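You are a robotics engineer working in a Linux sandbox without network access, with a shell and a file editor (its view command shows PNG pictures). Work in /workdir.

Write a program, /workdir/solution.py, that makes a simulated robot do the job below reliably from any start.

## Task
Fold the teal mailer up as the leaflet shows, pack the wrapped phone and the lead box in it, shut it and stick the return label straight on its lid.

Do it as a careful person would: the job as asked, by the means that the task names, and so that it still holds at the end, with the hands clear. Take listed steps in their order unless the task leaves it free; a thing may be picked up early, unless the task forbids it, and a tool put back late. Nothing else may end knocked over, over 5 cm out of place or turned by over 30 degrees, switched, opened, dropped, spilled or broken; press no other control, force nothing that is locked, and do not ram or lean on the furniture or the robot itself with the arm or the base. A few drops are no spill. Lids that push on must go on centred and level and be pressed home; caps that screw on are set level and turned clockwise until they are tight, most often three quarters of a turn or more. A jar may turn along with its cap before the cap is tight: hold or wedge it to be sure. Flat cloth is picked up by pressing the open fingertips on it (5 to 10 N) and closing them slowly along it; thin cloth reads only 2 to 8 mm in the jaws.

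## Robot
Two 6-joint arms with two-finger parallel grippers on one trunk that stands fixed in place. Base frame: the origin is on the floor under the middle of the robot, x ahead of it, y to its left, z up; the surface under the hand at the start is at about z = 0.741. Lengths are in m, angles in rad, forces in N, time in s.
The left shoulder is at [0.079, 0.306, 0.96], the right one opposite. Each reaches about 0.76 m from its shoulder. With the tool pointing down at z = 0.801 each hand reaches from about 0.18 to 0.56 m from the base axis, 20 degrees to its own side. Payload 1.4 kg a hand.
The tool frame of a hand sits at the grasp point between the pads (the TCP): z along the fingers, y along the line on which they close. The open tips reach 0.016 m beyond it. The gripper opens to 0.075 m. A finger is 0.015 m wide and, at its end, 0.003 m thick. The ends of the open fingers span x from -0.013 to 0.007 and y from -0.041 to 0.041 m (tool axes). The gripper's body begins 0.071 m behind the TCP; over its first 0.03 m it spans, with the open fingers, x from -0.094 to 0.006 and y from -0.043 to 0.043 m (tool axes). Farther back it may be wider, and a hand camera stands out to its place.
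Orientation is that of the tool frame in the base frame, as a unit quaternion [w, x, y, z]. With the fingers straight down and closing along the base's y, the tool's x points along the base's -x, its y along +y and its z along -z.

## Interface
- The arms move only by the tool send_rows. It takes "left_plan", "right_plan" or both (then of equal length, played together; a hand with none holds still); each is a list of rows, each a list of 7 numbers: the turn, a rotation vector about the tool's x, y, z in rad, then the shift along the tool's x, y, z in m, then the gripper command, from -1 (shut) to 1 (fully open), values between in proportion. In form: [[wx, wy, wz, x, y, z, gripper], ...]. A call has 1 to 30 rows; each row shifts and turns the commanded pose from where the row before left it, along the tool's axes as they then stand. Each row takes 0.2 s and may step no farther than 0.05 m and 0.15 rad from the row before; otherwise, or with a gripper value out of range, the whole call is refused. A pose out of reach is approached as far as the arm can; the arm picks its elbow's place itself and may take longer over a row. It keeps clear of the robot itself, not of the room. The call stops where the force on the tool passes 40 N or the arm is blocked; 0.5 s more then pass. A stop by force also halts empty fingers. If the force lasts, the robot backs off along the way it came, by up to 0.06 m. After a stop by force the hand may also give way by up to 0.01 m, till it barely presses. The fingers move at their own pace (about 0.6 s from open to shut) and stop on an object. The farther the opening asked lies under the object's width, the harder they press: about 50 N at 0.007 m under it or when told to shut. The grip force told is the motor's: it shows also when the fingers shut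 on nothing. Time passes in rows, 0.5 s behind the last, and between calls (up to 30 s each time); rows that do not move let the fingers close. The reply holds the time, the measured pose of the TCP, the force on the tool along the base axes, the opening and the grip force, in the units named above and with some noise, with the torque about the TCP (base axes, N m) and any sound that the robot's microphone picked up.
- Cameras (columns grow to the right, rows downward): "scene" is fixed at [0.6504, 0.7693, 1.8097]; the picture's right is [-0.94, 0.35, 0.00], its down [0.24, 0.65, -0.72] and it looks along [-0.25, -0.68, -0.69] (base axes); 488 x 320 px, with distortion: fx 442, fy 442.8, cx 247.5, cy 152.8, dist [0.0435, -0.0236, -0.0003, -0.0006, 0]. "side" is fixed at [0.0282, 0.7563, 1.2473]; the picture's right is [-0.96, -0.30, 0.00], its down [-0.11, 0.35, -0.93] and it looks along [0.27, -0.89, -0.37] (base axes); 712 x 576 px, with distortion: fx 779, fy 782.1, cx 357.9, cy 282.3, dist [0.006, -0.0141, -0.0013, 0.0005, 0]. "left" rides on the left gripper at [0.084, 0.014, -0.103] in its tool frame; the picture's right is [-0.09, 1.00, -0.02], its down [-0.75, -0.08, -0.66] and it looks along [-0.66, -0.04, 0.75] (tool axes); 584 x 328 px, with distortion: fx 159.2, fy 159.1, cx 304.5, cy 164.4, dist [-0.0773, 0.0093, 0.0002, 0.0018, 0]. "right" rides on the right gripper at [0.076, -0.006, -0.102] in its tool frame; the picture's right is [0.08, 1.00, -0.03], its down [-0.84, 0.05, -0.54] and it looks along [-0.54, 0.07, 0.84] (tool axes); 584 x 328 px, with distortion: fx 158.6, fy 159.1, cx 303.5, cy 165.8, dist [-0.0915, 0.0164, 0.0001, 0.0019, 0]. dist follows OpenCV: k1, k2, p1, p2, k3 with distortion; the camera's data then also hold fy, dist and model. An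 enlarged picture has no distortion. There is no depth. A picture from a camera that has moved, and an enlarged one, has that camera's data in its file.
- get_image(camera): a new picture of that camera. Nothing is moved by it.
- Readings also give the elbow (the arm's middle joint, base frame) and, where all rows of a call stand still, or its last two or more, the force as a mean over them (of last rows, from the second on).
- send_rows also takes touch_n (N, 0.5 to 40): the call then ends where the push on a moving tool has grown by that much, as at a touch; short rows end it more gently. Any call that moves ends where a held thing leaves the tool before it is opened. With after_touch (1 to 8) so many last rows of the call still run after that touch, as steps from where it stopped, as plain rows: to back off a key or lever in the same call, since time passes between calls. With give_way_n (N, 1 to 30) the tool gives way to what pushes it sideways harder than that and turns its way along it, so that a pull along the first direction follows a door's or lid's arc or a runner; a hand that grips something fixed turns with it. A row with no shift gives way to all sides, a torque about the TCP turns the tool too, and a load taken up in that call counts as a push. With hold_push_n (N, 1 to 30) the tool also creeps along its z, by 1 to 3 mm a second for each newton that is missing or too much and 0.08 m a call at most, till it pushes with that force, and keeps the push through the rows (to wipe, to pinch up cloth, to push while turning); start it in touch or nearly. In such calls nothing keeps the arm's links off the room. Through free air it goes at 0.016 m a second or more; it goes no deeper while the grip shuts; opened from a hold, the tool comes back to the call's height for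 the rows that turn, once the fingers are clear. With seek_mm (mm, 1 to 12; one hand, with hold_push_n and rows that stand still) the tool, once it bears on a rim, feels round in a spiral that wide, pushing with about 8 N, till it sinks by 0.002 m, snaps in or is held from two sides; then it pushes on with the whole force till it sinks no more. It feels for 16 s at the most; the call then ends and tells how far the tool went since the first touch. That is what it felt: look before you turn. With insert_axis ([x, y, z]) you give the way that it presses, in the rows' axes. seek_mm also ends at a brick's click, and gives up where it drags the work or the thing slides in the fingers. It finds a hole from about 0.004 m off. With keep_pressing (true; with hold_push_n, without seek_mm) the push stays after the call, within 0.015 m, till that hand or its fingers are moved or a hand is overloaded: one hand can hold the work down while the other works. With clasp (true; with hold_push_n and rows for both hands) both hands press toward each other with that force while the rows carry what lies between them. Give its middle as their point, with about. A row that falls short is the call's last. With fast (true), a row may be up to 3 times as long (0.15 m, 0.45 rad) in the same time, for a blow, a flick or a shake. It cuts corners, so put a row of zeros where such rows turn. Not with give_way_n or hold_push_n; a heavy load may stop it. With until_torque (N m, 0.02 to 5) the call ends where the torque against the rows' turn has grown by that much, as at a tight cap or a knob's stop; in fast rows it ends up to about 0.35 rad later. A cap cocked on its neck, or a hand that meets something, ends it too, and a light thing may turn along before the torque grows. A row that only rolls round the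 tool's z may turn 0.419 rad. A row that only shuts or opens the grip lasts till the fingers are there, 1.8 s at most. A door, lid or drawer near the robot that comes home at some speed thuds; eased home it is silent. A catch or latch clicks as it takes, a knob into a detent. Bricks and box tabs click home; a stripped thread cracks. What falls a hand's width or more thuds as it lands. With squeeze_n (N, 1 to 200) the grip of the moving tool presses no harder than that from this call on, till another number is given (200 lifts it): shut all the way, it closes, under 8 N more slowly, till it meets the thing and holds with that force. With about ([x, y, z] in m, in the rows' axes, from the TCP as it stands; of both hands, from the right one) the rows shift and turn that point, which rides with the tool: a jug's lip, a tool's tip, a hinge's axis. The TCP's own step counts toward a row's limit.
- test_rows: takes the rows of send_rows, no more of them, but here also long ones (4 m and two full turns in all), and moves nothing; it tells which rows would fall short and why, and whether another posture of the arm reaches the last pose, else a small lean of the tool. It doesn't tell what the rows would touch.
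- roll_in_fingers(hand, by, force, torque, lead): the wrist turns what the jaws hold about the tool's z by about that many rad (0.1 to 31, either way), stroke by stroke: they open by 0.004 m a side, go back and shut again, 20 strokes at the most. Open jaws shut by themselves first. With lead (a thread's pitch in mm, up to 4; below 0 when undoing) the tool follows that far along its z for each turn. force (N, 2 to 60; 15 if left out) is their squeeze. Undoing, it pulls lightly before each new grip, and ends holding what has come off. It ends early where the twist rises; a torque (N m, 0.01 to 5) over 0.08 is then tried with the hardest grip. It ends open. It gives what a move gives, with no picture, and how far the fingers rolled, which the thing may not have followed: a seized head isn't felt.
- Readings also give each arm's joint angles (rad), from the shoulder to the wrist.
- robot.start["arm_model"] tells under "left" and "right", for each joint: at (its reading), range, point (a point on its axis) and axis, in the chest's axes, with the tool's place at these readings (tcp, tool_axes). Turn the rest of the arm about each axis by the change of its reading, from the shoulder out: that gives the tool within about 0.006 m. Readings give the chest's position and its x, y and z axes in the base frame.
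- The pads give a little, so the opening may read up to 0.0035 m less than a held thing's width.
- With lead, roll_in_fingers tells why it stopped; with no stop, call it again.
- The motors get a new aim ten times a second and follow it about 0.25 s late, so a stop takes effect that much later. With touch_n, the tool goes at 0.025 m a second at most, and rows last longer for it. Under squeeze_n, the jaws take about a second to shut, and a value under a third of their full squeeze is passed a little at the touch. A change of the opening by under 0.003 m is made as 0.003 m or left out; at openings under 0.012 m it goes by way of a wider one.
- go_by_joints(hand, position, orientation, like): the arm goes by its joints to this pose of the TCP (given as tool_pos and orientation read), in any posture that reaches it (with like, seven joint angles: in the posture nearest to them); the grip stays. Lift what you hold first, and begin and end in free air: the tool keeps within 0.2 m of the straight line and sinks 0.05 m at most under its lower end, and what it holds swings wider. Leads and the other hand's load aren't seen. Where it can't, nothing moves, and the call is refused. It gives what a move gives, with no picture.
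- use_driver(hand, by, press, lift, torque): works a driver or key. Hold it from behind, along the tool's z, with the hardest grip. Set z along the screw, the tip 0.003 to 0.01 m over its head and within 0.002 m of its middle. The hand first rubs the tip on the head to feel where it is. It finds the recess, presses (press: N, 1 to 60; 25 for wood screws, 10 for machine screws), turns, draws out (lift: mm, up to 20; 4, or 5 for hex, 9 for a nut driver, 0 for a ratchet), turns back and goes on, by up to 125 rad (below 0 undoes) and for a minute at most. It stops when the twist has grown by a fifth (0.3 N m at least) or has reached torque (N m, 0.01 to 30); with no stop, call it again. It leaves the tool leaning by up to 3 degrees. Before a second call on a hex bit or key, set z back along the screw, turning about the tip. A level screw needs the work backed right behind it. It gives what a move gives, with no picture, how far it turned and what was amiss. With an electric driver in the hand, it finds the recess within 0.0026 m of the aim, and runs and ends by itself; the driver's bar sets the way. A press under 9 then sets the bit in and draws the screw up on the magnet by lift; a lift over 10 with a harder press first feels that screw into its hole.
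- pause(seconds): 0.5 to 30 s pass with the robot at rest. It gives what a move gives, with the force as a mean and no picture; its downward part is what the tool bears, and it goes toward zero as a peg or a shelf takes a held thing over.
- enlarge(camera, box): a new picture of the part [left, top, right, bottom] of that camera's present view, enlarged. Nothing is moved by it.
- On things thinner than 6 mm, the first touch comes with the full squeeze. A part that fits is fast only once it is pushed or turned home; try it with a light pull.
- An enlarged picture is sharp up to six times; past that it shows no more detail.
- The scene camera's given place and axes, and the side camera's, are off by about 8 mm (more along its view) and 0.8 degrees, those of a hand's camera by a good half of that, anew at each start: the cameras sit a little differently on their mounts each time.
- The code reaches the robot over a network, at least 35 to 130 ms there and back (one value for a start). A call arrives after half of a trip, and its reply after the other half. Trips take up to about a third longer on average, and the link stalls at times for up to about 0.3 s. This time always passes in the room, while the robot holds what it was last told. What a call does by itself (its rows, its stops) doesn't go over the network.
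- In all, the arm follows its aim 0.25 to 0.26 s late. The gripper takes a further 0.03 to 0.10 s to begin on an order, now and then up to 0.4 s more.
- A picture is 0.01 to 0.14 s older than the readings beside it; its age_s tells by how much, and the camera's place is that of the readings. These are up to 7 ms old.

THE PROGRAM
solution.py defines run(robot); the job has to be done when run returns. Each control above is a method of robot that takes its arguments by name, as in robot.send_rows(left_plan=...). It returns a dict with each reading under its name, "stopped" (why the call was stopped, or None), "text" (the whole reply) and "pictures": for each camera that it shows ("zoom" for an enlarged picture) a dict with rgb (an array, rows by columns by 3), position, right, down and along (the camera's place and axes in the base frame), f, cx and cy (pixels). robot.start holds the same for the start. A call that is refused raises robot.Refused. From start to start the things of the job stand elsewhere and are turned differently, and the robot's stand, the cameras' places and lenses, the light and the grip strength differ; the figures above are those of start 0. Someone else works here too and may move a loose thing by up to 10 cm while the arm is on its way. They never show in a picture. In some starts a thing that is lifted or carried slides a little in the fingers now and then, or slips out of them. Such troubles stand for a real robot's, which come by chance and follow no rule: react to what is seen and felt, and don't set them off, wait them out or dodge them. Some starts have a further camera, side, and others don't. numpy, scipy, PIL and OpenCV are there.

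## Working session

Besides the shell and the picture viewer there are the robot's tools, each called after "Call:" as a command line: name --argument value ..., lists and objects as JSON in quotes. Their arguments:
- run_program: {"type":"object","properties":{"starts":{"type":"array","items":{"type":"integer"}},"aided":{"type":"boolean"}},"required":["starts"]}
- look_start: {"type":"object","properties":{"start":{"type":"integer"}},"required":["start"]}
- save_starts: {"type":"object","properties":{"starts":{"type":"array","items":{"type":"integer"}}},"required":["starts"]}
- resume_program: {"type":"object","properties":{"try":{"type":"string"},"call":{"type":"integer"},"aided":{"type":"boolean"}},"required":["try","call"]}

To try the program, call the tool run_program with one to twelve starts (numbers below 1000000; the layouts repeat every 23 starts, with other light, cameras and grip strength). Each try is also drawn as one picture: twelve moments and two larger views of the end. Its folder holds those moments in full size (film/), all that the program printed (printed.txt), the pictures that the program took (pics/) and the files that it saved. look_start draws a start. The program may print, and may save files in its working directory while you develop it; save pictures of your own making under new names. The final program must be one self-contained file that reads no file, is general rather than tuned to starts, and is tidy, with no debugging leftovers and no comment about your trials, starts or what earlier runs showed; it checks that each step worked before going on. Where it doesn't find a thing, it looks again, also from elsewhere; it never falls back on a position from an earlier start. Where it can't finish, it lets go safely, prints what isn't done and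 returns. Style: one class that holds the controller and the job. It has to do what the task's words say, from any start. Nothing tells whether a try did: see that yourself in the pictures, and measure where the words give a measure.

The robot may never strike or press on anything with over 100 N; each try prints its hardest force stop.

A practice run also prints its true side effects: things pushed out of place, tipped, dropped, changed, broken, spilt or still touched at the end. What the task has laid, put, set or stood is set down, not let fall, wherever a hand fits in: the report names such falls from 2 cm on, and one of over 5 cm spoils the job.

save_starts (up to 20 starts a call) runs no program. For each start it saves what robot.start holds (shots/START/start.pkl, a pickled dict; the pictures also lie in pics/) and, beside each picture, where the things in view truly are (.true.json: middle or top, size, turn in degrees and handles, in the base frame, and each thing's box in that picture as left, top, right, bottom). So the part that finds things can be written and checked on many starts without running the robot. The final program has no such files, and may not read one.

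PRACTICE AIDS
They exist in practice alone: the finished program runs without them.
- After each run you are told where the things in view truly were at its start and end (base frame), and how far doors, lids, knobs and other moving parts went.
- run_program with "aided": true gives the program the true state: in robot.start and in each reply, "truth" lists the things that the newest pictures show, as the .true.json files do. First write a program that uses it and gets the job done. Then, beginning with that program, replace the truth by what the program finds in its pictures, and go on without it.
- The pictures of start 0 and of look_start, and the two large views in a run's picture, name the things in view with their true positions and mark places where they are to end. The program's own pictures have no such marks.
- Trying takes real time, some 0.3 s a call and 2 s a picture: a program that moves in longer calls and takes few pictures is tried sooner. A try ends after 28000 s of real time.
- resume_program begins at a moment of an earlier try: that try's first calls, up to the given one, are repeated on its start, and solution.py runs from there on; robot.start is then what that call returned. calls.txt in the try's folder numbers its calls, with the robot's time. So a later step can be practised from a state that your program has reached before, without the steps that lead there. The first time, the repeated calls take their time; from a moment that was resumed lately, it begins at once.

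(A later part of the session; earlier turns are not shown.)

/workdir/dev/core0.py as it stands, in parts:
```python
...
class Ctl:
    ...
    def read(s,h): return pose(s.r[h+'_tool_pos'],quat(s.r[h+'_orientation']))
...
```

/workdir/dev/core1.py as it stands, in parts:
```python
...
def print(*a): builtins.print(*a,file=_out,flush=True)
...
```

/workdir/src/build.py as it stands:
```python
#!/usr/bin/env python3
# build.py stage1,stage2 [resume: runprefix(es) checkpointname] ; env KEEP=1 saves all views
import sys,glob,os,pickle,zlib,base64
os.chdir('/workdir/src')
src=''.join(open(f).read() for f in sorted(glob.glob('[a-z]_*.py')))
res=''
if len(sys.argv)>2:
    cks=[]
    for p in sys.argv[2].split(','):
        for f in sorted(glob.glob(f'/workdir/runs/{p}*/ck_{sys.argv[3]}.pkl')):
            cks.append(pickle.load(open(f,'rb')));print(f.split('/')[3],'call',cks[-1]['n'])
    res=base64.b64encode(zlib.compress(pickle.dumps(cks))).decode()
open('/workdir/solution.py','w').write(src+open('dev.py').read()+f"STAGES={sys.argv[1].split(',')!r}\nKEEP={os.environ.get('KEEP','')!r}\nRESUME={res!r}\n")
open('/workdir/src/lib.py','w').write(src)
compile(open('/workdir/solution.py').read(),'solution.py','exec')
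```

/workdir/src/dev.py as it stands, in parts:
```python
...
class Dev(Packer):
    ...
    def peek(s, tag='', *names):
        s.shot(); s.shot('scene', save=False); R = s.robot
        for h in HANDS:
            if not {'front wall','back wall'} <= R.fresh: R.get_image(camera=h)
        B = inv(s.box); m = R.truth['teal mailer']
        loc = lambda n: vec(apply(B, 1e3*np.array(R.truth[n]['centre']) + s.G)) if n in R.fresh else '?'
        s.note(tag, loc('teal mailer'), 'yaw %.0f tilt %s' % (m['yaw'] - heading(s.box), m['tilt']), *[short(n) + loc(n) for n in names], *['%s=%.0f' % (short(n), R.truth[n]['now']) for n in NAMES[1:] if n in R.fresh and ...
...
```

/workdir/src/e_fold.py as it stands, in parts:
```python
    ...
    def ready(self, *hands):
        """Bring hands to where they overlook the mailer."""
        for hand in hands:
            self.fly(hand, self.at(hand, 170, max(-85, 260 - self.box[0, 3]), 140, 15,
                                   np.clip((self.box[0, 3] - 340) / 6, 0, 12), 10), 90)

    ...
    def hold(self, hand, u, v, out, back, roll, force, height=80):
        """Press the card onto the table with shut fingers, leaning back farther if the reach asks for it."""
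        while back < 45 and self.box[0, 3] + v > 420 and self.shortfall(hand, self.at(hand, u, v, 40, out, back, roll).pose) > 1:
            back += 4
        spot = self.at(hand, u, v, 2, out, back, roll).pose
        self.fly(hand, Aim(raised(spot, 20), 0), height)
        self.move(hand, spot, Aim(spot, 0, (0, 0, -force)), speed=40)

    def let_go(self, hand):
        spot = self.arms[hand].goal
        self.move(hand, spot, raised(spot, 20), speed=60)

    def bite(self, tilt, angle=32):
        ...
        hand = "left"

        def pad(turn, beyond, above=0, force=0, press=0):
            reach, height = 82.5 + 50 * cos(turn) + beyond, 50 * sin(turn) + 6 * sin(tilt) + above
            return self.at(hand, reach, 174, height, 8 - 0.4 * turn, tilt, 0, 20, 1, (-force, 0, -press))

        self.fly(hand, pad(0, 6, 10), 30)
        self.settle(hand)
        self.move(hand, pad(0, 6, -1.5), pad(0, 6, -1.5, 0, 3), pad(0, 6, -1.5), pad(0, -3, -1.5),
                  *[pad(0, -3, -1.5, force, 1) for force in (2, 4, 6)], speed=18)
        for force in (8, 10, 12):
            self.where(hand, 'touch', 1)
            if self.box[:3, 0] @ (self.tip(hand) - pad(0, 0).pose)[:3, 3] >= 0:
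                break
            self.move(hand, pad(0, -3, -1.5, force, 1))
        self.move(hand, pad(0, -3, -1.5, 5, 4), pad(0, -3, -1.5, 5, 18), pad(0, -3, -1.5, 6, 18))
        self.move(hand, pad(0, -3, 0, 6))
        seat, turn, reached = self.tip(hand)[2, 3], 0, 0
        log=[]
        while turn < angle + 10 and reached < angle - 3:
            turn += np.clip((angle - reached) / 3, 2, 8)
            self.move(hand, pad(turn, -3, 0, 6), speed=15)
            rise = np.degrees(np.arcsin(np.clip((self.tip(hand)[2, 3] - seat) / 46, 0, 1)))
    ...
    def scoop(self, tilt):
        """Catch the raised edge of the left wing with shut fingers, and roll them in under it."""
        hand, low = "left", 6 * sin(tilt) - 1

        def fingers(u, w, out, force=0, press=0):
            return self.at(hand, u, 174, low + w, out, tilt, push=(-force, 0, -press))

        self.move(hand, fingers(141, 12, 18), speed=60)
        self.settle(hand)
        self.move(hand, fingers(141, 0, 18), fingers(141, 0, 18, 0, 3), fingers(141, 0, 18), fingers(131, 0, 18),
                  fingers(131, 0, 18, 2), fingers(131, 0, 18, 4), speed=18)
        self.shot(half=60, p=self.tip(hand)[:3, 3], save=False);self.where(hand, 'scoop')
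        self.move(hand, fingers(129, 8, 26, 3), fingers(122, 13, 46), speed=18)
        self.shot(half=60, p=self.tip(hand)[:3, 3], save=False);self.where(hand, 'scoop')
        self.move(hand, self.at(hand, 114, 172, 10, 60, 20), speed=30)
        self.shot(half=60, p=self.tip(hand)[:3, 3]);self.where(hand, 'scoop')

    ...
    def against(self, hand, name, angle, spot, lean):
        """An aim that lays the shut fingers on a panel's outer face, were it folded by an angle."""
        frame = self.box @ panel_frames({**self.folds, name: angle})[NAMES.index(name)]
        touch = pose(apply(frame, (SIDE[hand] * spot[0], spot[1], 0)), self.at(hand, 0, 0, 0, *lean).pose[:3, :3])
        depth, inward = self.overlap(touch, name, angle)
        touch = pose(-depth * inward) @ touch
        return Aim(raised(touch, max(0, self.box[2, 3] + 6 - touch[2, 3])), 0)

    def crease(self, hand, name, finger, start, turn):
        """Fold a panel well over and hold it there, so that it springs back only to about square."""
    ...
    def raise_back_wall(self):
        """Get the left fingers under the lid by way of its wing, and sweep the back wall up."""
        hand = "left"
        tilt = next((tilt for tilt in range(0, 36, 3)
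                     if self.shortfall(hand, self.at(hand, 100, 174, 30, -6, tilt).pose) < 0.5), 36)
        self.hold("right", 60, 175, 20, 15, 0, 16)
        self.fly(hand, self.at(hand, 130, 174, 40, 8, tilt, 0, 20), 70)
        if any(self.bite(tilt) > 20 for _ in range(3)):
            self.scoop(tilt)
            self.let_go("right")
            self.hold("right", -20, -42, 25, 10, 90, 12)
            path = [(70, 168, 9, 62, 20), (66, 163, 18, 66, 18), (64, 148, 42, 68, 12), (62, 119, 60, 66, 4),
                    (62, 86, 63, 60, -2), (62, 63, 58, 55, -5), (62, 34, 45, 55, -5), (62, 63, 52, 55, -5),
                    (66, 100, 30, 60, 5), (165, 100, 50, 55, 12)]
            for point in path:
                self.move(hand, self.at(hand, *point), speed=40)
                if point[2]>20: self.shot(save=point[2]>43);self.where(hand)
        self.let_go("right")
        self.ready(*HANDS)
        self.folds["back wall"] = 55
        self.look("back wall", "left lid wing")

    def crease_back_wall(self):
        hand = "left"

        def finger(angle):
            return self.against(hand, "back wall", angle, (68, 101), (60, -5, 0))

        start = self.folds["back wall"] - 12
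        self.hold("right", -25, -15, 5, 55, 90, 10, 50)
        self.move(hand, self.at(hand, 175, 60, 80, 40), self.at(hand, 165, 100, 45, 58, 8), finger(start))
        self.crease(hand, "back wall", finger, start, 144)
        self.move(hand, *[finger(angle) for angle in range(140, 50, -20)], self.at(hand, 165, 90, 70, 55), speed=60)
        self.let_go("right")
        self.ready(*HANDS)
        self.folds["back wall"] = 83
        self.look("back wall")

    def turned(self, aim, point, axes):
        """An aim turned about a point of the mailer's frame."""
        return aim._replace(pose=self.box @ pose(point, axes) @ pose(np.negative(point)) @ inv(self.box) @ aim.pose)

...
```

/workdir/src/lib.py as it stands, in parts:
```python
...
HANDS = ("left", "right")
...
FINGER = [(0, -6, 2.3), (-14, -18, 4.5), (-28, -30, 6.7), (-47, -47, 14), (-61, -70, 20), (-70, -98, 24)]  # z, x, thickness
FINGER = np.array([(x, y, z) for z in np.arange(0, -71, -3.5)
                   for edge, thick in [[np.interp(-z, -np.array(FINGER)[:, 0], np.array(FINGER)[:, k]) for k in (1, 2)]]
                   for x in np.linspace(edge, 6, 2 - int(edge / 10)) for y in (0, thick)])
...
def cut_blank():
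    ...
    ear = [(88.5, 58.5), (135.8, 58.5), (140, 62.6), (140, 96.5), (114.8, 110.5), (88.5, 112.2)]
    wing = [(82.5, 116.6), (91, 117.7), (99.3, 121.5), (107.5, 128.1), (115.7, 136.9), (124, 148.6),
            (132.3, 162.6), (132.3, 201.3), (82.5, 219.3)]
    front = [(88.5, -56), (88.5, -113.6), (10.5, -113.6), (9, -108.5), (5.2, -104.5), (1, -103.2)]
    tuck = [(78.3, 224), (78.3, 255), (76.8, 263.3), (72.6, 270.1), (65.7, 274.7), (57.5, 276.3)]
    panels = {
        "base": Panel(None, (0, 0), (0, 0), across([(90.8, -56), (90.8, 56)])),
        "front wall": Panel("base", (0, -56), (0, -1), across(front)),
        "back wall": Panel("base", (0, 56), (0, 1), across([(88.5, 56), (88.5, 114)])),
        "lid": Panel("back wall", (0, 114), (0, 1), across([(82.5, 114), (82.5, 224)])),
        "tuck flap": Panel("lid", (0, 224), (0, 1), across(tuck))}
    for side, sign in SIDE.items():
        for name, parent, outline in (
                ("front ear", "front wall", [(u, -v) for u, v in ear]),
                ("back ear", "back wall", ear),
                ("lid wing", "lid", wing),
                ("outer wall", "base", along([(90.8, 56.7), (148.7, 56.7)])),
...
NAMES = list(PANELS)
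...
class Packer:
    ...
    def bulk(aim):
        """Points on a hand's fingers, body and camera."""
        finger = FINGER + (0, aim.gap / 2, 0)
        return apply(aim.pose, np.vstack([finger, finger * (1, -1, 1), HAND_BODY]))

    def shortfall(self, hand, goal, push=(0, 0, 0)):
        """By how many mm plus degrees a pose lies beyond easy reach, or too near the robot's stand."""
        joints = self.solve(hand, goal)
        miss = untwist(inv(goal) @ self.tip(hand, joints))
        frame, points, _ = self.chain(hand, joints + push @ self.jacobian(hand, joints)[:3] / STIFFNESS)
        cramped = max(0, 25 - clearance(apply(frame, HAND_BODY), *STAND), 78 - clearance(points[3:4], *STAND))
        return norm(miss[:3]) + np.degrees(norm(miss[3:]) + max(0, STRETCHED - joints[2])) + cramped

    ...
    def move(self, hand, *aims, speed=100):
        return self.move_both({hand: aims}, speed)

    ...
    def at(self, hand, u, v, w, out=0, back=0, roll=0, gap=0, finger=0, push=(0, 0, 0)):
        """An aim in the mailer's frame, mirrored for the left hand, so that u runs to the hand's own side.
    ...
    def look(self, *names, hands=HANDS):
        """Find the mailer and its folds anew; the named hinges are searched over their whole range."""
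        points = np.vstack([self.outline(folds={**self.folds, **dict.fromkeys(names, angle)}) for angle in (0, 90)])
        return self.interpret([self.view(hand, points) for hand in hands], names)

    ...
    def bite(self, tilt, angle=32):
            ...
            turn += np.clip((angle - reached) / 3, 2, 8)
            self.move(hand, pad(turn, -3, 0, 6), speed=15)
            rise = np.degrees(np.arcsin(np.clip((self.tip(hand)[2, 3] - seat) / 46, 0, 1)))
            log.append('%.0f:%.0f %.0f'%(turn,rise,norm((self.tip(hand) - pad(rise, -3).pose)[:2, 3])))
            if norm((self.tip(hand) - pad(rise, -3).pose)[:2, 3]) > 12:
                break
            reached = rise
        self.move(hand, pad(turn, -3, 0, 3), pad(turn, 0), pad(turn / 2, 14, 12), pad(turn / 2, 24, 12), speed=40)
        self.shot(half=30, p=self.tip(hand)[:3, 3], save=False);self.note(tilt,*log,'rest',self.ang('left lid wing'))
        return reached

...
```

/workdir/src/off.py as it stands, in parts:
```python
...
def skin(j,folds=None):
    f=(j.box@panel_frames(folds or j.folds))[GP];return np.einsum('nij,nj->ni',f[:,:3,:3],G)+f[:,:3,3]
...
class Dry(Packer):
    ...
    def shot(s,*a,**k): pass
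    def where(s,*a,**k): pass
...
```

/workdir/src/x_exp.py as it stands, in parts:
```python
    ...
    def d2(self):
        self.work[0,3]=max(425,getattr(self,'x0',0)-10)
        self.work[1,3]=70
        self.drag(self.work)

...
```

View /workdir/view/a.png

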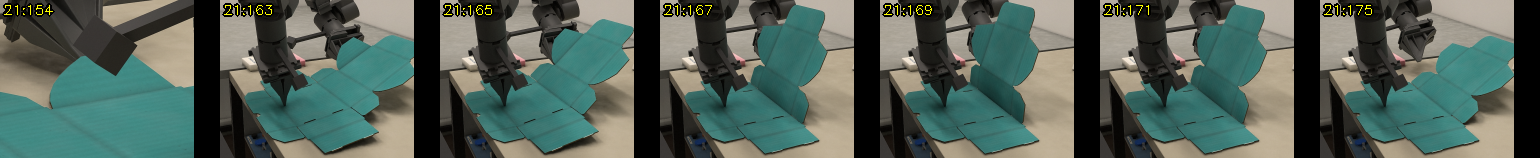

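```bash
cd /workdir; dev/T <<'E'
j=dry('067_start21','d1',400,20)
h='left';iW,iE=NAMES.index('left lid wing'),NAMES.index('left back ear')
def dmin(aim,folds,idx):
    P=skin(j,folds)[np.isin(GP,idx)];d=sdf(aim.pose,0,P);return min(x.min() for x in d.values())
def study(P):
    a=j.at(h,*P)
    th=next(t for t in range(130,-1,-2) if dmin(a,{'back wall':t},[2,3])<.7 or t==0)+1
    W=next((t for t in range(70,-20,-3) if dmin(a,{'back wall':th,'left lid wing':t},[iW])<.7),-20)
    E=next((t for t in range(70,-20,-3) if dmin(a,{'back wall':th,'left back ear':t},[iE])<.7),-20)
    r=[]
    for X in (285,350,400,436):
        j.box[0,3]=X;r.append(round(j.shortfall(h,j.at(h,*P).pose)))
    j.box[0,3]=400
    print(P,'wall',th,'wing',W,'ear',E,'reach',r,'table %.0f'%(j.bulk(a)[2*len(FINGER):,2].min()-j.box[2,3]))
for P in [(74,155,28,68,12),(73,131,48,66,8),(72,104,54,60,3),(72,80,54,55,0),(72,68,55,55,3),
 (72,150,20,70,10),(72,130,30,72,5),(72,115,40,72,0),(72,100,50,72,0),(72,85,55,72,0),(72,70,52,70,0),(72,55,48,68,0),(72,40,43,66,0),
 (72,115,40,72,-10),(72,100,50,72,-10),(72,85,55,72,-10),(72,100,50,72,8),(72,85,55,72,8),(72,100,50,80,0),(72,85,55,80,0)]: study(P)
E
```

```text
(74, 155, 28, 68, 12) wall 21 wing 70 ear -20 reach [0, 0, 0, 0] table 21
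(73, 131, 48, 66, 8) wall 39 wing 70 ear -20 reach [0, 0, 0, 0] table 45
(72, 104, 54, 60, 3) wall 57 wing 70 ear -20 reach [0, 0, 0, 0] table 61
(72, 80, 54, 55, 0) wall 75 wing 40 ear -20 reach [0, 0, 0, 0] table 70
(72, 68, 55, 55, 3) wall 87 wing 7 ear -20 reach [0, 0, 0, 0] table 70
(72, 150, 20, 70, 10) wall 19 wing 37 ear -20 reach [0, 0, 0, 0] table 10
(72, 130, 30, 72, 5) wall 29 wing 70 ear -20 reach [0, 0, 0, 0] table 17
(72, 115, 40, 72, 0) wall 43 wing 25 ear -20 reach [0, 0, 0, 3] table 28
(72, 100, 50, 72, 0) wall 55 wing 70 ear -20 reach [0, 0, 0, 0] table 38
(72, 85, 55, 72, 0) wall 71 wing 10 ear -20 reach [0, 0, 0, 0] table 43
(72, 70, 52, 70, 0) wall 83 wing 4 ear -5 reach [0, 0, 0, 0] table 43
(72, 55, 48, 68, 0) wall 99 wing -11 ear -2 reach [0, 0, 0, 0] table 42
(72, 40, 43, 66, 0) wall 119 wing -20 ear -11 reach [0, 0, 0, 0] table 41
(72, 115, 40, 72, -10) wall 41 wing 70 ear -20 reach [0, 0, 14, 19] table 22
(72, 100, 50, 72, -10) wall 55 wing 13 ear -20 reach [0, 0, 11, 17] table 32
(72, 85, 55, 72, -10) wall 69 wing 1 ear -20 reach [0, 0, 4, 15] table 37
(72, 100, 50, 72, 8) wall 57 wing 70 ear -20 reach [0, 0, 0, 0] table 37
(72, 85, 55, 72, 8) wall 71 wing 22 ear -20 reach [0, 0, 0, 0] table 42
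(72, 100, 50, 80, 0) wall 55 wing 70 ear -20 reach [0, 0, 0, 0] table 25
(72, 85, 55, 80, 0) wall 69 wing 37 ear -20 reach [0, 0, 0, 0] table 30
```

```bash
cd /workdir/src; python3 - <<'E'
s=open('e_fold.py').read()
s=s.replace('''pad(0, 6, -1.5, 0, 3), pad(0, 6, -1.5), pad(0, -3, -1.5),
                  *[pad(0, -3, -1.5, force, 1) for force in (2, 4, 6)], speed=18)''','''pad(0, 6, -1.5, 0, 3), speed=18);self.where(hand, 'seat', 1)
        self.move(hand, *[pad(0, -3, -1.5, force, 3) for force in (0, 2, 4, 6)], speed=18)''')
s=s.replace("pad(0, -3, -1.5, force, 1))","pad(0, -3, -1.5, force, 3))")
s=s.replace('''fingers(141, 0, 18, 0, 3), fingers(141, 0, 18), fingers(131, 0, 18),
                  fingers(131, 0, 18, 2), fingers(131, 0, 18, 4), speed=18)''','''fingers(141, 0, 18, 0, 2),
                  *[fingers(131, 0, 18, force, 2) for force in (0, 2, 4, 5)], speed=18)''')
a=s.index('            self.hold("right", -20, -42');b=s.index('            for point in path')
s=s[:a]+'''            self.hold("right", -20, -34, 25, 10, 90, 12)
            path = [(70, 168, 9, 62, 20), (70, 155, 22, 69, 14), (70, 130, 42, 72, 6), (70, 105, 56, 72, 0),
                    (70, 80, 60, 72, 0), (70, 55, 52, 68, -2), (70, 25, 40, 64, -4), (70, 63, 48, 66, -2),
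                    (70, 100, 30, 68, 3), (165, 100, 50, 55, 12)]
'''+s[b:]
a=s.index('    def crease_back_wall(');b=s.index('    def turned(')
s=s[:a]+'''    def crease_back_wall(self, turn=150):
        hand = "left"

        def finger(angle):
            return self.against(hand, "back wall", angle, (68, 101), (np.interp(angle, (70, 130), (70, 60)), -3, 0))

        start = self.folds["back wall"] - 12
        self.hold("right", -22, -92, 5, 38, 90, 12, 50)
        self.move(hand, self.at(hand, 175, 60, 80, 40), self.at(hand, 165, 100, 45, 62, 8), finger(start))
        self.crease(hand, "back wall", finger, start, turn)
        self.shot()
        self.move(hand, *[finger(angle) for angle in range(140, 50, -20)], self.at(hand, 165, 90, 70, 55), speed=60)
        self.let_go("right")
        self.ready(*HANDS)
        self.folds["back wall"] = 85
        self.look("back wall", "lid")
        self.peek()

'''+s[b:]
open('e_fold.py','w').write(s)
E
./build.py raise_back_wall,d2,crease_back_wall 067 d1; ../dev/T <<'E'
for X,Y in ((425,70),(480,70)):
    print(X,Y);j=dry('067_start21','d1',X,Y,-90,bw=45,lW=18);j.ready(*HANDS);j.crease_back_wall()
for X in (285,):
    print(X);j=dry('067_start21','d1',X,20,-90);j.ready(*HANDS)
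E
```

```text
067_start13 call 110
067_start21 call 125
067_start5 call 111
425 70
  r [-22 -92   2] f/fw0 
  l [ 68 101  13] 33 REACH11 table2 f/bw0 f/lbe-5 f/lW3 b/lW2 [ 86. 104.]
  l [68 95 26] 50 REACH10 table15 f/bw1 f/lbe-1 b/lW4 [ 86. 107.]
  l [68 83 37] 66 table26 f/bw0 f/lbe1 f/lW3 b/lW5 [ 86. 111.]
  l [68 69 44] 83 f/bw1 f/l4 f/lbe1 f/lW4 [ 86. 114.]
  l [68 55 46] 100 f/bw2 f/lbe3 [ 69. 100.]
  l [68 42 43] 117 f/bw2 [ 69. 102.]
  l [68 30 37] 133 f/bw1 [ 69. 104.]
  l [68 20 27] 150 table32 f/bw1 [ 69. 105.]
  l [68 25 34] 140 f/bw1 [ 69. 104.]
  l [68 39 42] 120 f/bw2 [ 69. 102.]
  l [68 55 46] 100 f/bw2 f/lbe3 [ 69. 100.]
  l [68 72 43] 80 f/bw1 f/lbe1 [ 86. 113.]
  l [68 88 33] 60 REACH2 table22 f/bw0 f/lbe-0 f/lW4 b/lW5 [ 86. 109.]
  r [-22 -92   2] f/fw0 
480 70
  r [-22 -92   2] f/fw0 
  l [175  60  80] REACH22 
  l [165 100  45] REACH14 
  l [ 68 101  13] 33 REACH20 table2 f/bw0 f/lbe-5 f/lW3 b/lW2 [ 86. 104.]
  l [68 95 26] 50 REACH18 table15 f/bw1 f/lbe-1 b/lW4 [ 86. 107.]
  l [68 83 37] 66 REACH17 table26 f/bw0 f/lbe1 f/lW3 b/lW5 [ 86. 111.]
  l [68 69 44] 83 REACH14 f/bw1 f/l4 f/lbe1 f/lW4 [ 86. 114.]
  l [68 55 46] 100 REACH11 f/bw2 f/lbe3 [ 69. 100.]
  l [68 42 43] 117 f/bw2 [ 69. 102.]
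  l [68 30 37] 133 f/bw1 [ 69. 104.]
  l [68 20 27] 150 table32 f/bw1 [ 69. 105.]
  l [68 25 34] 140 f/bw1 [ 69. 104.]
  l [68 39 42] 120 f/bw2 [ 69. 102.]
  l [68 55 46] 100 REACH11 f/bw2 f/lbe3 [ 69. 100.]
  l [68 72 43] 80 REACH14 f/bw1 f/lbe1 [ 86. 113.]
  l [68 88 33] 60 REACH17 table22 f/bw0 f/lbe-0 f/lW4 b/lW5 [ 86. 109.]
  l [165  90  70] REACH19 
  r [-22 -92   2] f/fw0 
  l [165  90  90] REACH19 
285
```

```bash
cd /workdir/src; python3 - <<'E'
s=open('e_fold.py').read()
a=s.index('        start = self.folds["back wall"] - 12');b=s.index('        self.let_go("right")',a)
s=s[:a]+'''        self.hold("right", -22, -92, 5, 38, 90, 12, 50)
        way_in = [self.at(hand, *point) for point in ((180, 60, 80, 40, 10), (165, 108, 42, 60, 10), (70, 105, 30, 62, 5))]
        self.move(hand, *way_in)
        self.move(hand, self.at(hand, 70, 88, 50, 68, 0), speed=50)
        self.crease(hand, "back wall", finger, 85, turn)
        self.shot()
        self.move(hand, *[finger(angle) for angle in (135, 110, 85)], *way_in[::-1], speed=70)
'''+s[b:]
open('e_fold.py','w').write(s)
s=open('x_exp.py').read()
s=s.replace("max(425,getattr(self,'x0',0)-10)","428")
open('x_exp.py','w').write(s)
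E
./build.py raise_back_wall,d2,crease_back_wall 067 d1
```

```text
067_start13 call 110
067_start21 call 125
067_start5 call 111
```

Call:
resume_program --try "067_start21" --call 125 --aided true

```text
start 21: the program ran to its end; ended at 329 s after 93 calls; force stops 0; side effects: none; picture: runs/070_start21/film.png
truly, at the start (base frame, m): teal mailer middle [0.448, -0.014, 0.731], turned -89.0 degrees; wrapped phone middle [0.748, 0.244, 0.739], turned 77.0 degrees; teal mailer inside top [0.452, -0.014, 0.732], turned -89.0 degrees; lead box middle [0.568, 0.214, 0.74], turned 52.0 degrees; return label middle [0.58, -0.275, 0.805], turned -62.0 degrees; teal mailer right front ear middle [0.367, -0.128, 0.731], turned to -0.0 degrees (shut 90.0, open 0.0); teal mailer front wall middle [0.364, -0.015, 0.731], turned to 0.0 degrees (shut 90.0, open 0.0); teal mailer right outer wall middle [0.45, -0.134, 0.731], turned to -0.0 degrees (shut 90.0, open 0.0); teal mailer right wall top middle [0.451, -0.165, 0.731], turned to 0.0 degrees (shut 90.0, open 0.0); teal mailer right inner wall middle [0.451, -0.196, 0.731], turned to 0.0 degrees (shut 90.0, open 0.0); teal mailer left front ear middle [0.363, 0.098, 0.731], turned to -0.0 degrees (shut 90.0, open 0.0); teal mailer right back ear middle [0.533, -0.126, 0.731], turned to 0.0 degrees (shut 90.0, open 0.0); teal mailer back wall middle [0.533, -0.013, 0.731], turned to -0.0 degrees (shut 90.0, open 0.0); teal mailer left outer wall middle [0.446, 0.106, 0.731], turned to -0.0 degrees (shut 90.0, open 0.0); teal mailer left wall top middle [0.446, 0.137, 0.731], turned to 0.0 degrees (shut 90.0, open 0.0); teal mailer left back ear middle [0.53, 0.1, 0.731], turned to 0.0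 degrees (shut 90.0, open 0.0)
truly, at the end (base frame, m): teal mailer middle [0.429, 0.057, 0.731], turned -93.0 degrees; wrapped phone middle [0.481, 0.369, 0.739], turned -90.0 degrees; teal mailer inside top [0.433, 0.057, 0.732], turned -93.0 degrees; lead box middle [0.378, 0.368, 0.74], turned -89.0 degrees; return label middle [0.58, -0.275, 0.805], turned -62.0 degrees; teal mailer left front ear middle [0.35, 0.173, 0.731], turned to 0.0 degrees (shut 90.0, open 0.0); teal mailer right front ear middle [0.341, -0.052, 0.732], turned to 1.1 degrees (shut 90.0, open 0.0); teal mailer left lid wing middle [0.497, 0.157, 0.846], turned to 20.2 degrees (shut 90.0, open 0.0); teal mailer right inner wall middle [0.421, -0.125, 0.731], turned to 0.0 degrees (shut 90.0, open 0.0); teal mailer right lid wing middle [0.495, -0.05, 0.845], turned to 0.2 degrees (shut 90.0, open 0.0); teal mailer right wall top middle [0.422, -0.094, 0.731], turned to 0.2 degrees (shut 90.0, open 0.0); teal mailer left inner wall middle [0.437, 0.239, 0.731], turned to -0.0 degrees (shut 90.0, open 0.0); teal mailer left wall top middle [0.436, 0.208, 0.731], turned to 0.1 degrees (shut 90.0, open 0.0); teal mailer right outer wall middle [0.424, -0.063, 0.731], turned to 0.0 degrees (shut 90.0, open 0.0); teal mailer left outer wall middle [0.434, 0.177, 0.731], turned to 0.0 degrees (shut 90.0, open 0.0); teal mailer right back ear middle [0.484, -0.059, 0.758], turned to -1.1 degrees (shut 90.0, open 0.0)
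truly, parts that move: teal mailer right front ear turns from 90 (shut) to 0 (open) degrees: -0 at the start, -0 to 1.2 on the way, 1.1 at the end; teal mailer front wall turns from 90 (shut) to 0 (open) degrees: 0 at the start, 0 to 2.3 on the way, -0 at the end; teal mailer right outer wall turns from 90 (shut) to 0 (open) degrees: -0 at the start, -0 to 0.8 on the way, 0 at the end; teal mailer right wall top turns from 90 (shut) to 0 (open) degrees: 0 at the start, 0 to 0.2 on the way, 0.2 at the end; teal mailer right inner wall turns from 90 (shut) to 0 (open) degrees: 0 at the start, 0 to 0 on the way, 0 at the end; teal mailer left front ear turns from 90 (shut) to 0 (open) degrees: -0 at the start, -0 to -0 on the way, 0 at the end; teal mailer right back ear turns from 90 (shut) to 0 (open) degrees: 0 at the start, -1.1 to 0.3 on the way, -1.1 at the end; teal mailer back wall turns from 90 (shut) to 0 (open) degrees: -0 at the start, -0.1 to 146.2 on the way, 82.5 at the end
```

Call:
resume_program --try "067_start5" --call 111 --aided true

```text
start 5: the program ran to its end; ended at 316 s after 105 calls; force stops 0; side effects: none; picture: runs/071_start5/film.png
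truly, at the start (base frame, m): teal mailer middle [0.491, 0.044, 0.747], turned -100.0 degrees; wrapped phone middle [0.649, 0.201, 0.756], turned -59.0 degrees; teal mailer inside top [0.495, 0.043, 0.748], turned -100.0 degrees; lead box middle [0.503, 0.232, 0.758], turned 179.0 degrees; return label middle [0.56, -0.257, 0.821], turned -119.0 degrees; teal mailer right front ear middle [0.39, -0.053, 0.748], turned to -0.0 degrees (shut 90.0, open 0.0); teal mailer right inner wall middle [0.46, -0.136, 0.747], turned to -0.0 degrees (shut 90.0, open 0.0); teal mailer right wall top middle [0.465, -0.105, 0.747], turned to -0.0 degrees (shut 90.0, open 0.0); teal mailer right outer wall middle [0.471, -0.074, 0.747], turned to -0.0 degrees (shut 90.0, open 0.0); teal mailer front wall middle [0.408, 0.058, 0.747], turned to 0.0 degrees (shut 90.0, open 0.0); teal mailer right back ear middle [0.554, -0.082, 0.747], turned to 0.0 degrees (shut 90.0, open 0.0); teal mailer back wall middle [0.575, 0.029, 0.747], turned to -0.0 degrees (shut 90.0, open 0.0); teal mailer left front ear middle [0.428, 0.169, 0.747], turned to -0.0 degrees (shut 90.0, open 0.0); label feeder middle [0.593, -0.275, 0.784], turned -119.0 degrees; teal mailer right lid wing middle [0.641, -0.088, 0.748], turned to 0.0 degrees (shut 90.0, open 0.0); teal mailer left outer wall middle [0.512, 0.162, 0.747], turned to -0.0 degrees (shut 90.0, open 0.0)
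truly, at the end (base frame, m): teal mailer middle [0.432, 0.053, 0.748], turned -92.0 degrees; wrapped phone middle [0.518, 0.361, 0.755], turned -89.0 degrees; teal mailer inside top [0.436, 0.053, 0.749], turned -92.0 degrees; lead box middle [0.416, 0.368, 0.756], turned -89.0 degrees; return label middle [0.56, -0.257, 0.821], turned -119.0 degrees; teal mailer right front ear middle [0.345, -0.057, 0.748], turned to 0.8 degrees (shut 90.0, open 0.0); teal mailer left front ear middle [0.353, 0.169, 0.748], turned to 0.0 degrees (shut 90.0, open 0.0); teal mailer left lid wing middle [0.493, 0.154, 0.862], turned to 20.3 degrees (shut 90.0, open 0.0); teal mailer right lid wing middle [0.493, -0.053, 0.862], turned to 0.3 degrees (shut 90.0, open 0.0); teal mailer right inner wall middle [0.426, -0.129, 0.748], turned to -0.0 degrees (shut 90.0, open 0.0); teal mailer right wall top middle [0.427, -0.098, 0.748], turned to 0.2 degrees (shut 90.0, open 0.0); teal mailer left inner wall middle [0.439, 0.235, 0.748], turned to -0.0 degrees (shut 90.0, open 0.0); teal mailer left wall top middle [0.438, 0.204, 0.748], turned to 0.1 degrees (shut 90.0, open 0.0); teal mailer right outer wall middle [0.428, -0.067, 0.748], turned to 0.0 degrees (shut 90.0, open 0.0); teal mailer left outer wall middle [0.437, 0.173, 0.748], turned to 0.0 degrees (shut 90.0, open 0.0); teal mailer right back ear middle [0.487, -0.062, 0.775], turned to -0.9 degrees (shut 90.0, open 0.0)
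truly, parts that move: teal mailer right front ear turns from 90 (shut) to 0 (open) degrees: -0 at the start, -0 to 0.8 on the way, 0.8 at the end; teal mailer right inner wall turns from 90 (shut) to 0 (open) degrees: -0 at the start, -0 to -0 on the way, -0 at the end; teal mailer right wall top turns from 90 (shut) to 0 (open) degrees: -0 at the start, -0 to 0.2 on the way, 0.2 at the end; teal mailer right outer wall turns from 90 (shut) to 0 (open) degrees: -0 at the start, -0 to 0.6 on the way, 0 at the end; teal mailer front wall turns from 90 (shut) to 0 (open) degrees: 0 at the start, 0 to 3.4 on the way, -0 at the end; teal mailer right back ear turns from 90 (shut) to 0 (open) degrees: 0 at the start, -0.9 to 0.3 on the way, -0.9 at the end; teal mailer back wall turns from 90 (shut) to 0 (open) degrees: -0 at the start, -0.1 to 147.3 on the way, 85.7 at the end; teal mailer left front ear turns from 90 (shut) to 0 (open) degrees: -0 at the start, -0 to -0 on the way, 0 at the end
```

```bash
cd /workdir; rm -f view/a.png; dev/L 40 7 220 '07[01]'
```

```text
# 070_start21
[134 t208 c0] seat l (139.0,173.4,1.2) miss (1,-1,1) rot 0 F (0,2,8) gap 19.8
[135 t210 c0] touch l (126.7,170.5,1.2) miss (-3,-4,1) rot 1 F (6,-4,3) gap 20.5
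[143 t221 c1] 18 8:9 5 16:20 5 20:28 5 22:34 37 rest 6.5
[150 t229 c1] scoop l (128.9,173.5,1.5) miss (-2,-0,1) rot 1 F (6,-4,5) gap 0.0 lW=6
[152 t232 c1] scoop l (127.6,174.5,12.2) miss (6,0,-2) rot 1 F (1,-1,2) gap 0.0 lW=19
[154 t234 c1] scoop l (120.2,175.0,8.8) miss (6,3,-1) rot 1 F (1,-1,1) gap 0.0 lW=20
[160 t246 c1]  l (75.1,160.6,18.6) miss (5,6,-3) rot 2 F (0,-4,2) gap 0.0 bw=10 l=3 lW=40
[162 t248 c1]  l (77.3,139.5,31.9) miss (7,9,-10) rot 3 F (0,-2,-1) gap 0.0 bw=21 l=4 lW=33
[164 t249 c1]  l (77.3,112.5,44.6) miss (7,8,-11) rot 3 F (0,-4,0) gap 0.0 bw=40 l=3 lW=25
[166 t251 c1]  l (76.5,90.3,52.3) miss (7,10,-8) rot 3 F (2,5,-2) gap 0.0 bw=62 lW=20
[168 t252 c1]  l (71.2,60.4,52.3) miss (1,5,0) rot 1 F (1,6,-1) gap 0.0 bw=93 lW=20
[170 t254 c1]  l (69.6,42.9,46.8) miss (-0,18,7) rot 5 F (0,7,-0) gap 0.0 bw=113 l=-12 lW=20
[172 t256 c1]  l (71.5,67.3,49.0) miss (2,4,1) rot 1 F (-1,-1,1) gap 0.0 bw=87 lW=20
[174 t258 c1]  l (71.3,103.0,32.7) miss (1,3,3) rot 0 F (-0,-2,1) gap 0.0 bw=49 lW=20
[176 t262 c1]  l (164.6,95.5,45.3) miss (-0,-4,-5) rot 1 F (0,4,-3) gap 0.0 bw=49 lW=20
[181 t270 c2] look 547 0.74 [396.  13.] -91.8 err [0. 0.] 0.2 tilt 0 bw=48 lW=17
[182 t272 c2] == checkpoint raise_back_wall call 182
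[191 t289 c3] look 418 0.58 [427.  61.] -90.6 err [-0. -1.] 0.4 tilt 0 bw=44 lW=20(20)
[192 t291 c3] == checkpoint d2 call 192
[198 t306 c4] back wall aim 150 felt 136 true 138.9
[200 t307 c4] back wall aim 164 felt 141 true 142.4
[202 t308 c4] back wall aim 175.7 felt 144 true 145.6
[204 t309 c4] back wall aim 183.5 felt 144 true 146.2
[206 t313 c4] over 150 l (66.2,30.1,26.5) miss (-2,19,20) rot 4 F (2,3,6) gap 0.0 bw=144 lbe=-12 lW=20
[213 t326 c5] look 525 0.83 [428.  59.] -92.3 err [-1.  1.] 0.7 tilt 0 bw=83 lW=17(20)
[217 t326 c5]  (1,1,0) yaw -1 tilt 0 lW=20
[218 t329 c5] == checkpoint crease_back_wall call 218
# 071_start5
[120 t174 c1] seat l (137.8,173.0,-0.2) miss (-1,-1,-1) rot 0 F (1,0,8) gap 19.7
[121 t176 c1] touch l (126.6,171.0,0.1) miss (-3,-3,-1) rot 1 F (6,-5,3) gap 20.3
[127 t184 c1] 24 8:10 6 15:26 38 rest 1.7
[133 t192 c1] seat l (136.7,173.1,-0.0) miss (-2,-1,-1) rot 0 F (1,-3,7) gap 19.7
[134 t194 c1] touch l (125.6,170.4,-0.0) miss (-4,-4,-1) rot 1 F (5,-6,5) gap 20.3
[142 t205 c1] 24 8:14 5 14:21 5 18:26 5 20:32 5 rest 8.9
[147 t212 c1] scoop l (127.8,172.3,1.2) miss (-3,-2,-0) rot 1 F (6,-5,6) gap 0.0 lW=9
[149 t215 c1] scoop l (126.3,172.7,12.2) miss (4,-1,-2) rot 1 F (-0,0,2) gap 0.0 lW=24
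[151 t217 c1] scoop l (121.0,174.7,8.1) miss (7,3,-2) rot 1 F (0,-5,2) gap 0.0 lW=21
[157 t229 c2]  l (76.3,159.6,16.2) miss (6,5,-6) rot 2 F (-0,-5,0) gap 0.0 bw=10 l=4 lW=40
[159 t231 c2]  l (77.9,137.1,33.1) miss (8,7,-9) rot 3 F (-0,-5,2) gap 0.0 bw=23 l=6 lW=33
[161 t233 c2]  l (80.1,113.7,47.8) miss (10,9,-8) rot 3 F (1,-2,-0) gap 0.0 bw=43 l=5 lW=25
[163 t235 c2]  l (78.6,89.2,49.9) miss (9,9,-10) rot 2 F (4,8,-2) gap 0.0 bw=63 lW=21
[165 t237 c2]  l (75.2,62.2,54.2) miss (5,7,2) rot 1 F (3,6,1) gap 0.0 bw=91 lW=20
[167 t239 c2]  l (71.2,43.3,44.4) miss (1,18,4) rot 5 F (1,8,-0) gap 0.0 bw=112 l=-14 lW=20
[169 t241 c2]  l (71.7,66.8,49.0) miss (2,4,1) rot 1 F (-2,-4,2) gap 0.0 bw=87 lW=20
[171 t243 c2]  l (71.2,104.6,34.2) miss (1,5,4) rot 1 F (1,-3,2) gap 0.0 bw=48 lW=21
[173 t247 c2]  l (166.1,97.1,42.3) miss (1,-3,-8) rot 1 F (1,5,-2) gap 0.0 bw=49 lW=20
[178 t255 c3] look 519 0.70 [434.  20.] -91.1 err [-0.  1.] -0.1 tilt 0 bw=48 lW=21
[179 t258 c3] == checkpoint raise_back_wall call 179
[188 t274 c4] look 495 0.71 [431.  61.] -91.2 err [ 1. -0.] -0.2 tilt 0 bw=46 lW=21
[189 t276 c4] == checkpoint d2 call 189
[195 t291 c4] back wall aim 150 felt 141 true 139.6
[197 t292 c4] back wall aim 161.7 felt 145 true 142.8
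[199 t294 c4] back wall aim 168.2 felt 148 true 145.1
[201 t295 c4] back wall aim 170.79999999999998 felt 148 true 145.2
[204 t300 c4] over 150 l (67.0,26.9,23.1) miss (-1,15,15) rot 3 F (1,2,5) gap 0.0 bw=147 lbe=-14 lW=20
[211 t313 c5] look 511 0.83 [430.  60.] -91.8 err [-1.  2.] 0.2 tilt 0 bw=85 lW=20(20)
[215 t313 c5]  (1,1,1) yaw -0 tilt 0 lW=20
[216 t316 c5] == checkpoint crease_back_wall call 216
```

View /workdir/view/a.png

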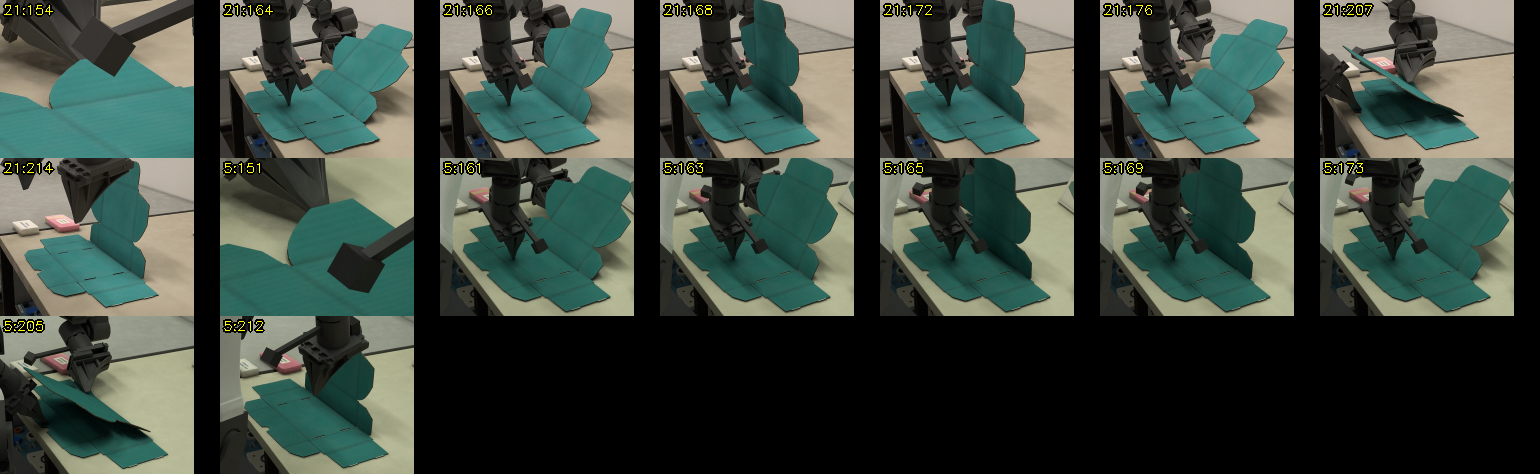

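```bash
cd /workdir; for r in 065; do sed -n '/def t1/,/^# ====/p' runs/${r}_start14/solution.py | cut -c1-190; cut -c1-170 runs/${r}_start14/out.txt; done; cut -c1-170 runs/066_start14/out.txt | grep -v "^  !!" | head -14
```

```text
    def t1(self):
        hand='left'
        self.squeeze(hand,3);self.wait(1);self.see(hand,'light')
        self.release(hand,13)
        self.move(hand, self.at(hand,91,-4,22,0,38,0,13), speed=20);self.see(hand,'up')
        self.squeeze(hand,4);self.wait(1.5);self.see(hand,'sq4')
        for f in (5,10,15,20):
            self.move(hand, self.at(hand,91,-4+f/2,18,0,38,0,0,0,(0,0,-f)), speed=20);self.see(hand,'push%d'%f)
        self.release(hand, 13)
        self.move(hand, self.at(hand,91,-4,22,0,38,0,40));self.wait(1)
        self.see(hand,'open')


# ================================================================ development harness
[331 t497 c1]  (-3,0,0) yaw -1 tilt 0 fw=85 bw=83 lfe=90 lbe=90 low=90 lwt=71 liw=109 rfe=-34 rbe=101 row=4
[331 t497 c1] light l (91.4,-11.0,5.3) miss (5,-7,-5) rot 2 F (2,-3,8) gap 6.2 
[335 t500 c1]  (-5,2,0) yaw -1 tilt 0 fw=85 bw=83 lfe=89 lbe=89 low=89 lwt=68 liw=104 rfe=-34 rbe=100 row=4
[335 t500 c1] up l (90.2,-7.5,18.3) miss (-1,-3,-4) rot 1 F (-3,1,-1) gap 13.3 
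[339 t504 c1]  (-4,2,0) yaw -1 tilt 0 fw=85 bw=83 lfe=90 lbe=90 low=90 lwt=71 liw=109 rfe=-34 rbe=100 row=4
[339 t504 c1] sq4 l (91.8,-7.6,18.6) miss (1,-4,-3) rot 1 F (-1,1,0) gap 6.2 
[342 t506 c1]  (-4,2,0) yaw -1 tilt 0 fw=85 bw=83 lfe=90 lbe=90 low=90 lwt=72 liw=108 rfe=-34 rbe=100 row=4
[342 t506 c1] push5 l (90.8,-7.2,16.2) miss (-0,-6,-2) rot 2 F (1,-4,9) gap 6.5 
[345 t507 c1]  (-4,2,0) yaw -1 tilt 0 fw=85 bw=83 lfe=90 lbe=90 low=90 lwt=73 liw=107 rfe=-34 rbe=100 row=4
[345 t507 c1] push10 l (91.4,-7.1,10.9) miss (0,-8,-7) rot 2 F (1,-2,10) gap 6.5 
[348 t509 c1]  (-4,2,0) yaw -1 tilt 0 fw=85 bw=83 lfe=90 lbe=90 low=90 lwt=75 liw=106 rfe=-34 rbe=100 row=4
[348 t509 c1] push15 l (92.6,-9.4,4.7) miss (2,-13,-13) rot 4 F (-1,1,10) gap 6.5 
[351 t510 c1]  (-4,2,0) yaw -1 tilt 0 fw=85 bw=83 lfe=90 lbe=90 low=90 lwt=75 liw=105 rfe=-34 rbe=100 row=4
[351 t510 c1] push20 l (93.2,-10.3,3.4) miss (2,-16,-15) rot 4 F (-0,-2,18) gap 6.2 
[358 t515 c1]  (-4,-4,0) yaw 2 tilt 0 bw=83 lfe=90 lbe=90 low=90 lwt=74 liw=105 rfe=-34 rbe=103 row=4
[358 t515 c1] open l (100.3,-14.1,15.0) miss (9,-10,-7) rot 3 F (0,2,-2) gap 40.3 
[359 t516 c1] == checkpoint t1 call 359
[370 t539 c1] adopt (-4,-4,0) yaw 2 tilt 0 lfe=90 lbe=90 lW=17 low=90 lwt=74 liw=105 rfe=-34 row=4
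[370 t539 c1] == checkpoint free call 370
[380 t550 c1]  (-0,0,0) yaw 0 tilt 0 fw=85 bw=83 lfe=90 lbe=90 lW=17 low=90 lwt=78 liw=101 rfe=-34 rbe=88 row=4
[380 t550 c1] push5 l (92.9,-7.3,58.2) miss (5,-3,-1) rot 1 F (2,-1,18) gap 0.0 
[383 t551 c1]  (-0,0,0) yaw 0 tilt 0 fw=85 bw=83 lfe=90 lbe=90 lW=17 low=90 lwt=80 liw=100 rfe=-34 rbe=88 row=4
[383 t551 c1] push10 l (92.8,-7.8,57.5) miss (5,-4,-2) rot 2 F (4,-3,22) gap 0.0 
[386 t552 c1]  (-0,0,0) yaw 0 tilt 0 fw=85 bw=83 lfe=90 lbe=90 lW=17 low=90 lwt=80 liw=99 rfe=-34 rbe=88 row=4
[386 t552 c1] push18 l (92.8,-7.8,57.5) miss (5,-4,-2) rot 2 F (3,-2,24) gap 0.0 
[389 t553 c1]  (-0,0,0) yaw 0 tilt 0 fw=85 bw=83 lfe=90 lbe=90 lW=17 low=90 lwt=81 liw=98 rfe=-34 rbe=88 row=4
[389 t553 c1] push26 l (92.8,-7.8,57.5) miss (5,-4,-2) rot 2 F (3,-1,23) gap 0.0 
[393 t559 c1]  (0,2,0) yaw -1 tilt 0 fw=85 bw=84 lfe=90 lbe=90 lW=17 low=90 lwt=81 liw=98 rfe=-34 rbe=88
[393 t559 c1] open l (98.6,3.4,82.2) miss (11,7,3) rot 4 F (4,1,-7) gap 0.0 
[395 t560 c1] == checkpoint t1 call 395
```

```bash
cd /workdir; ls runs | tail -3; sed -n '/def crease(/,$p' src/e_fold.py | grep -n "def " ; cat src/x_exp.py | head -22
```

```text
069_start5
070_start21
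071_start5
1:    def crease(self, hand, name, finger, start, turn):
16:    def raise_back_wall(self):
38:    def crease_back_wall(self, turn=150):
41:        def finger(angle):
57:    def turned(self, aim, point, axes):
61:    def raise_front_wall(self):
65:        def wing(u, w, gap, forward=tilt):
68:        def edge(angle, gap=0, radius=32):
71:        def finger(angle):
104:    def fold_ear(self, hand, end, turn=148):
111:        def finger(angle):
115:        def beside(aim, outward, upward):
125:    def fold_ears(self, hand):
134:    def straddle(self, hand, outer, bend):
143:    def fold_side(self, hand):
148:        def clamp(tip=0, gap=0, press=0, wall=self.folds["back wall"]):

    def c1(self):
        self.report()
        self.x0=self.box[0,3]
        self.work=pose((np.clip(350,self.x0-55,max(self.x0+10,285)),20,self.box[2,3]),rz(-90))
        self.clear_away()

    def d1(self):
        self.drag(self.work)

    def d2(self):
        self.work[0,3]=428
        self.work[1,3]=70
        self.drag(self.work)

    def el(self): self.fold_ears('left')
    def er(self): self.fold_ears('right')
    def sl(self): self.fold_side('left')
    def sr(self): self.fold_side('right')
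    def fix(self): self.release('left', 0)
```

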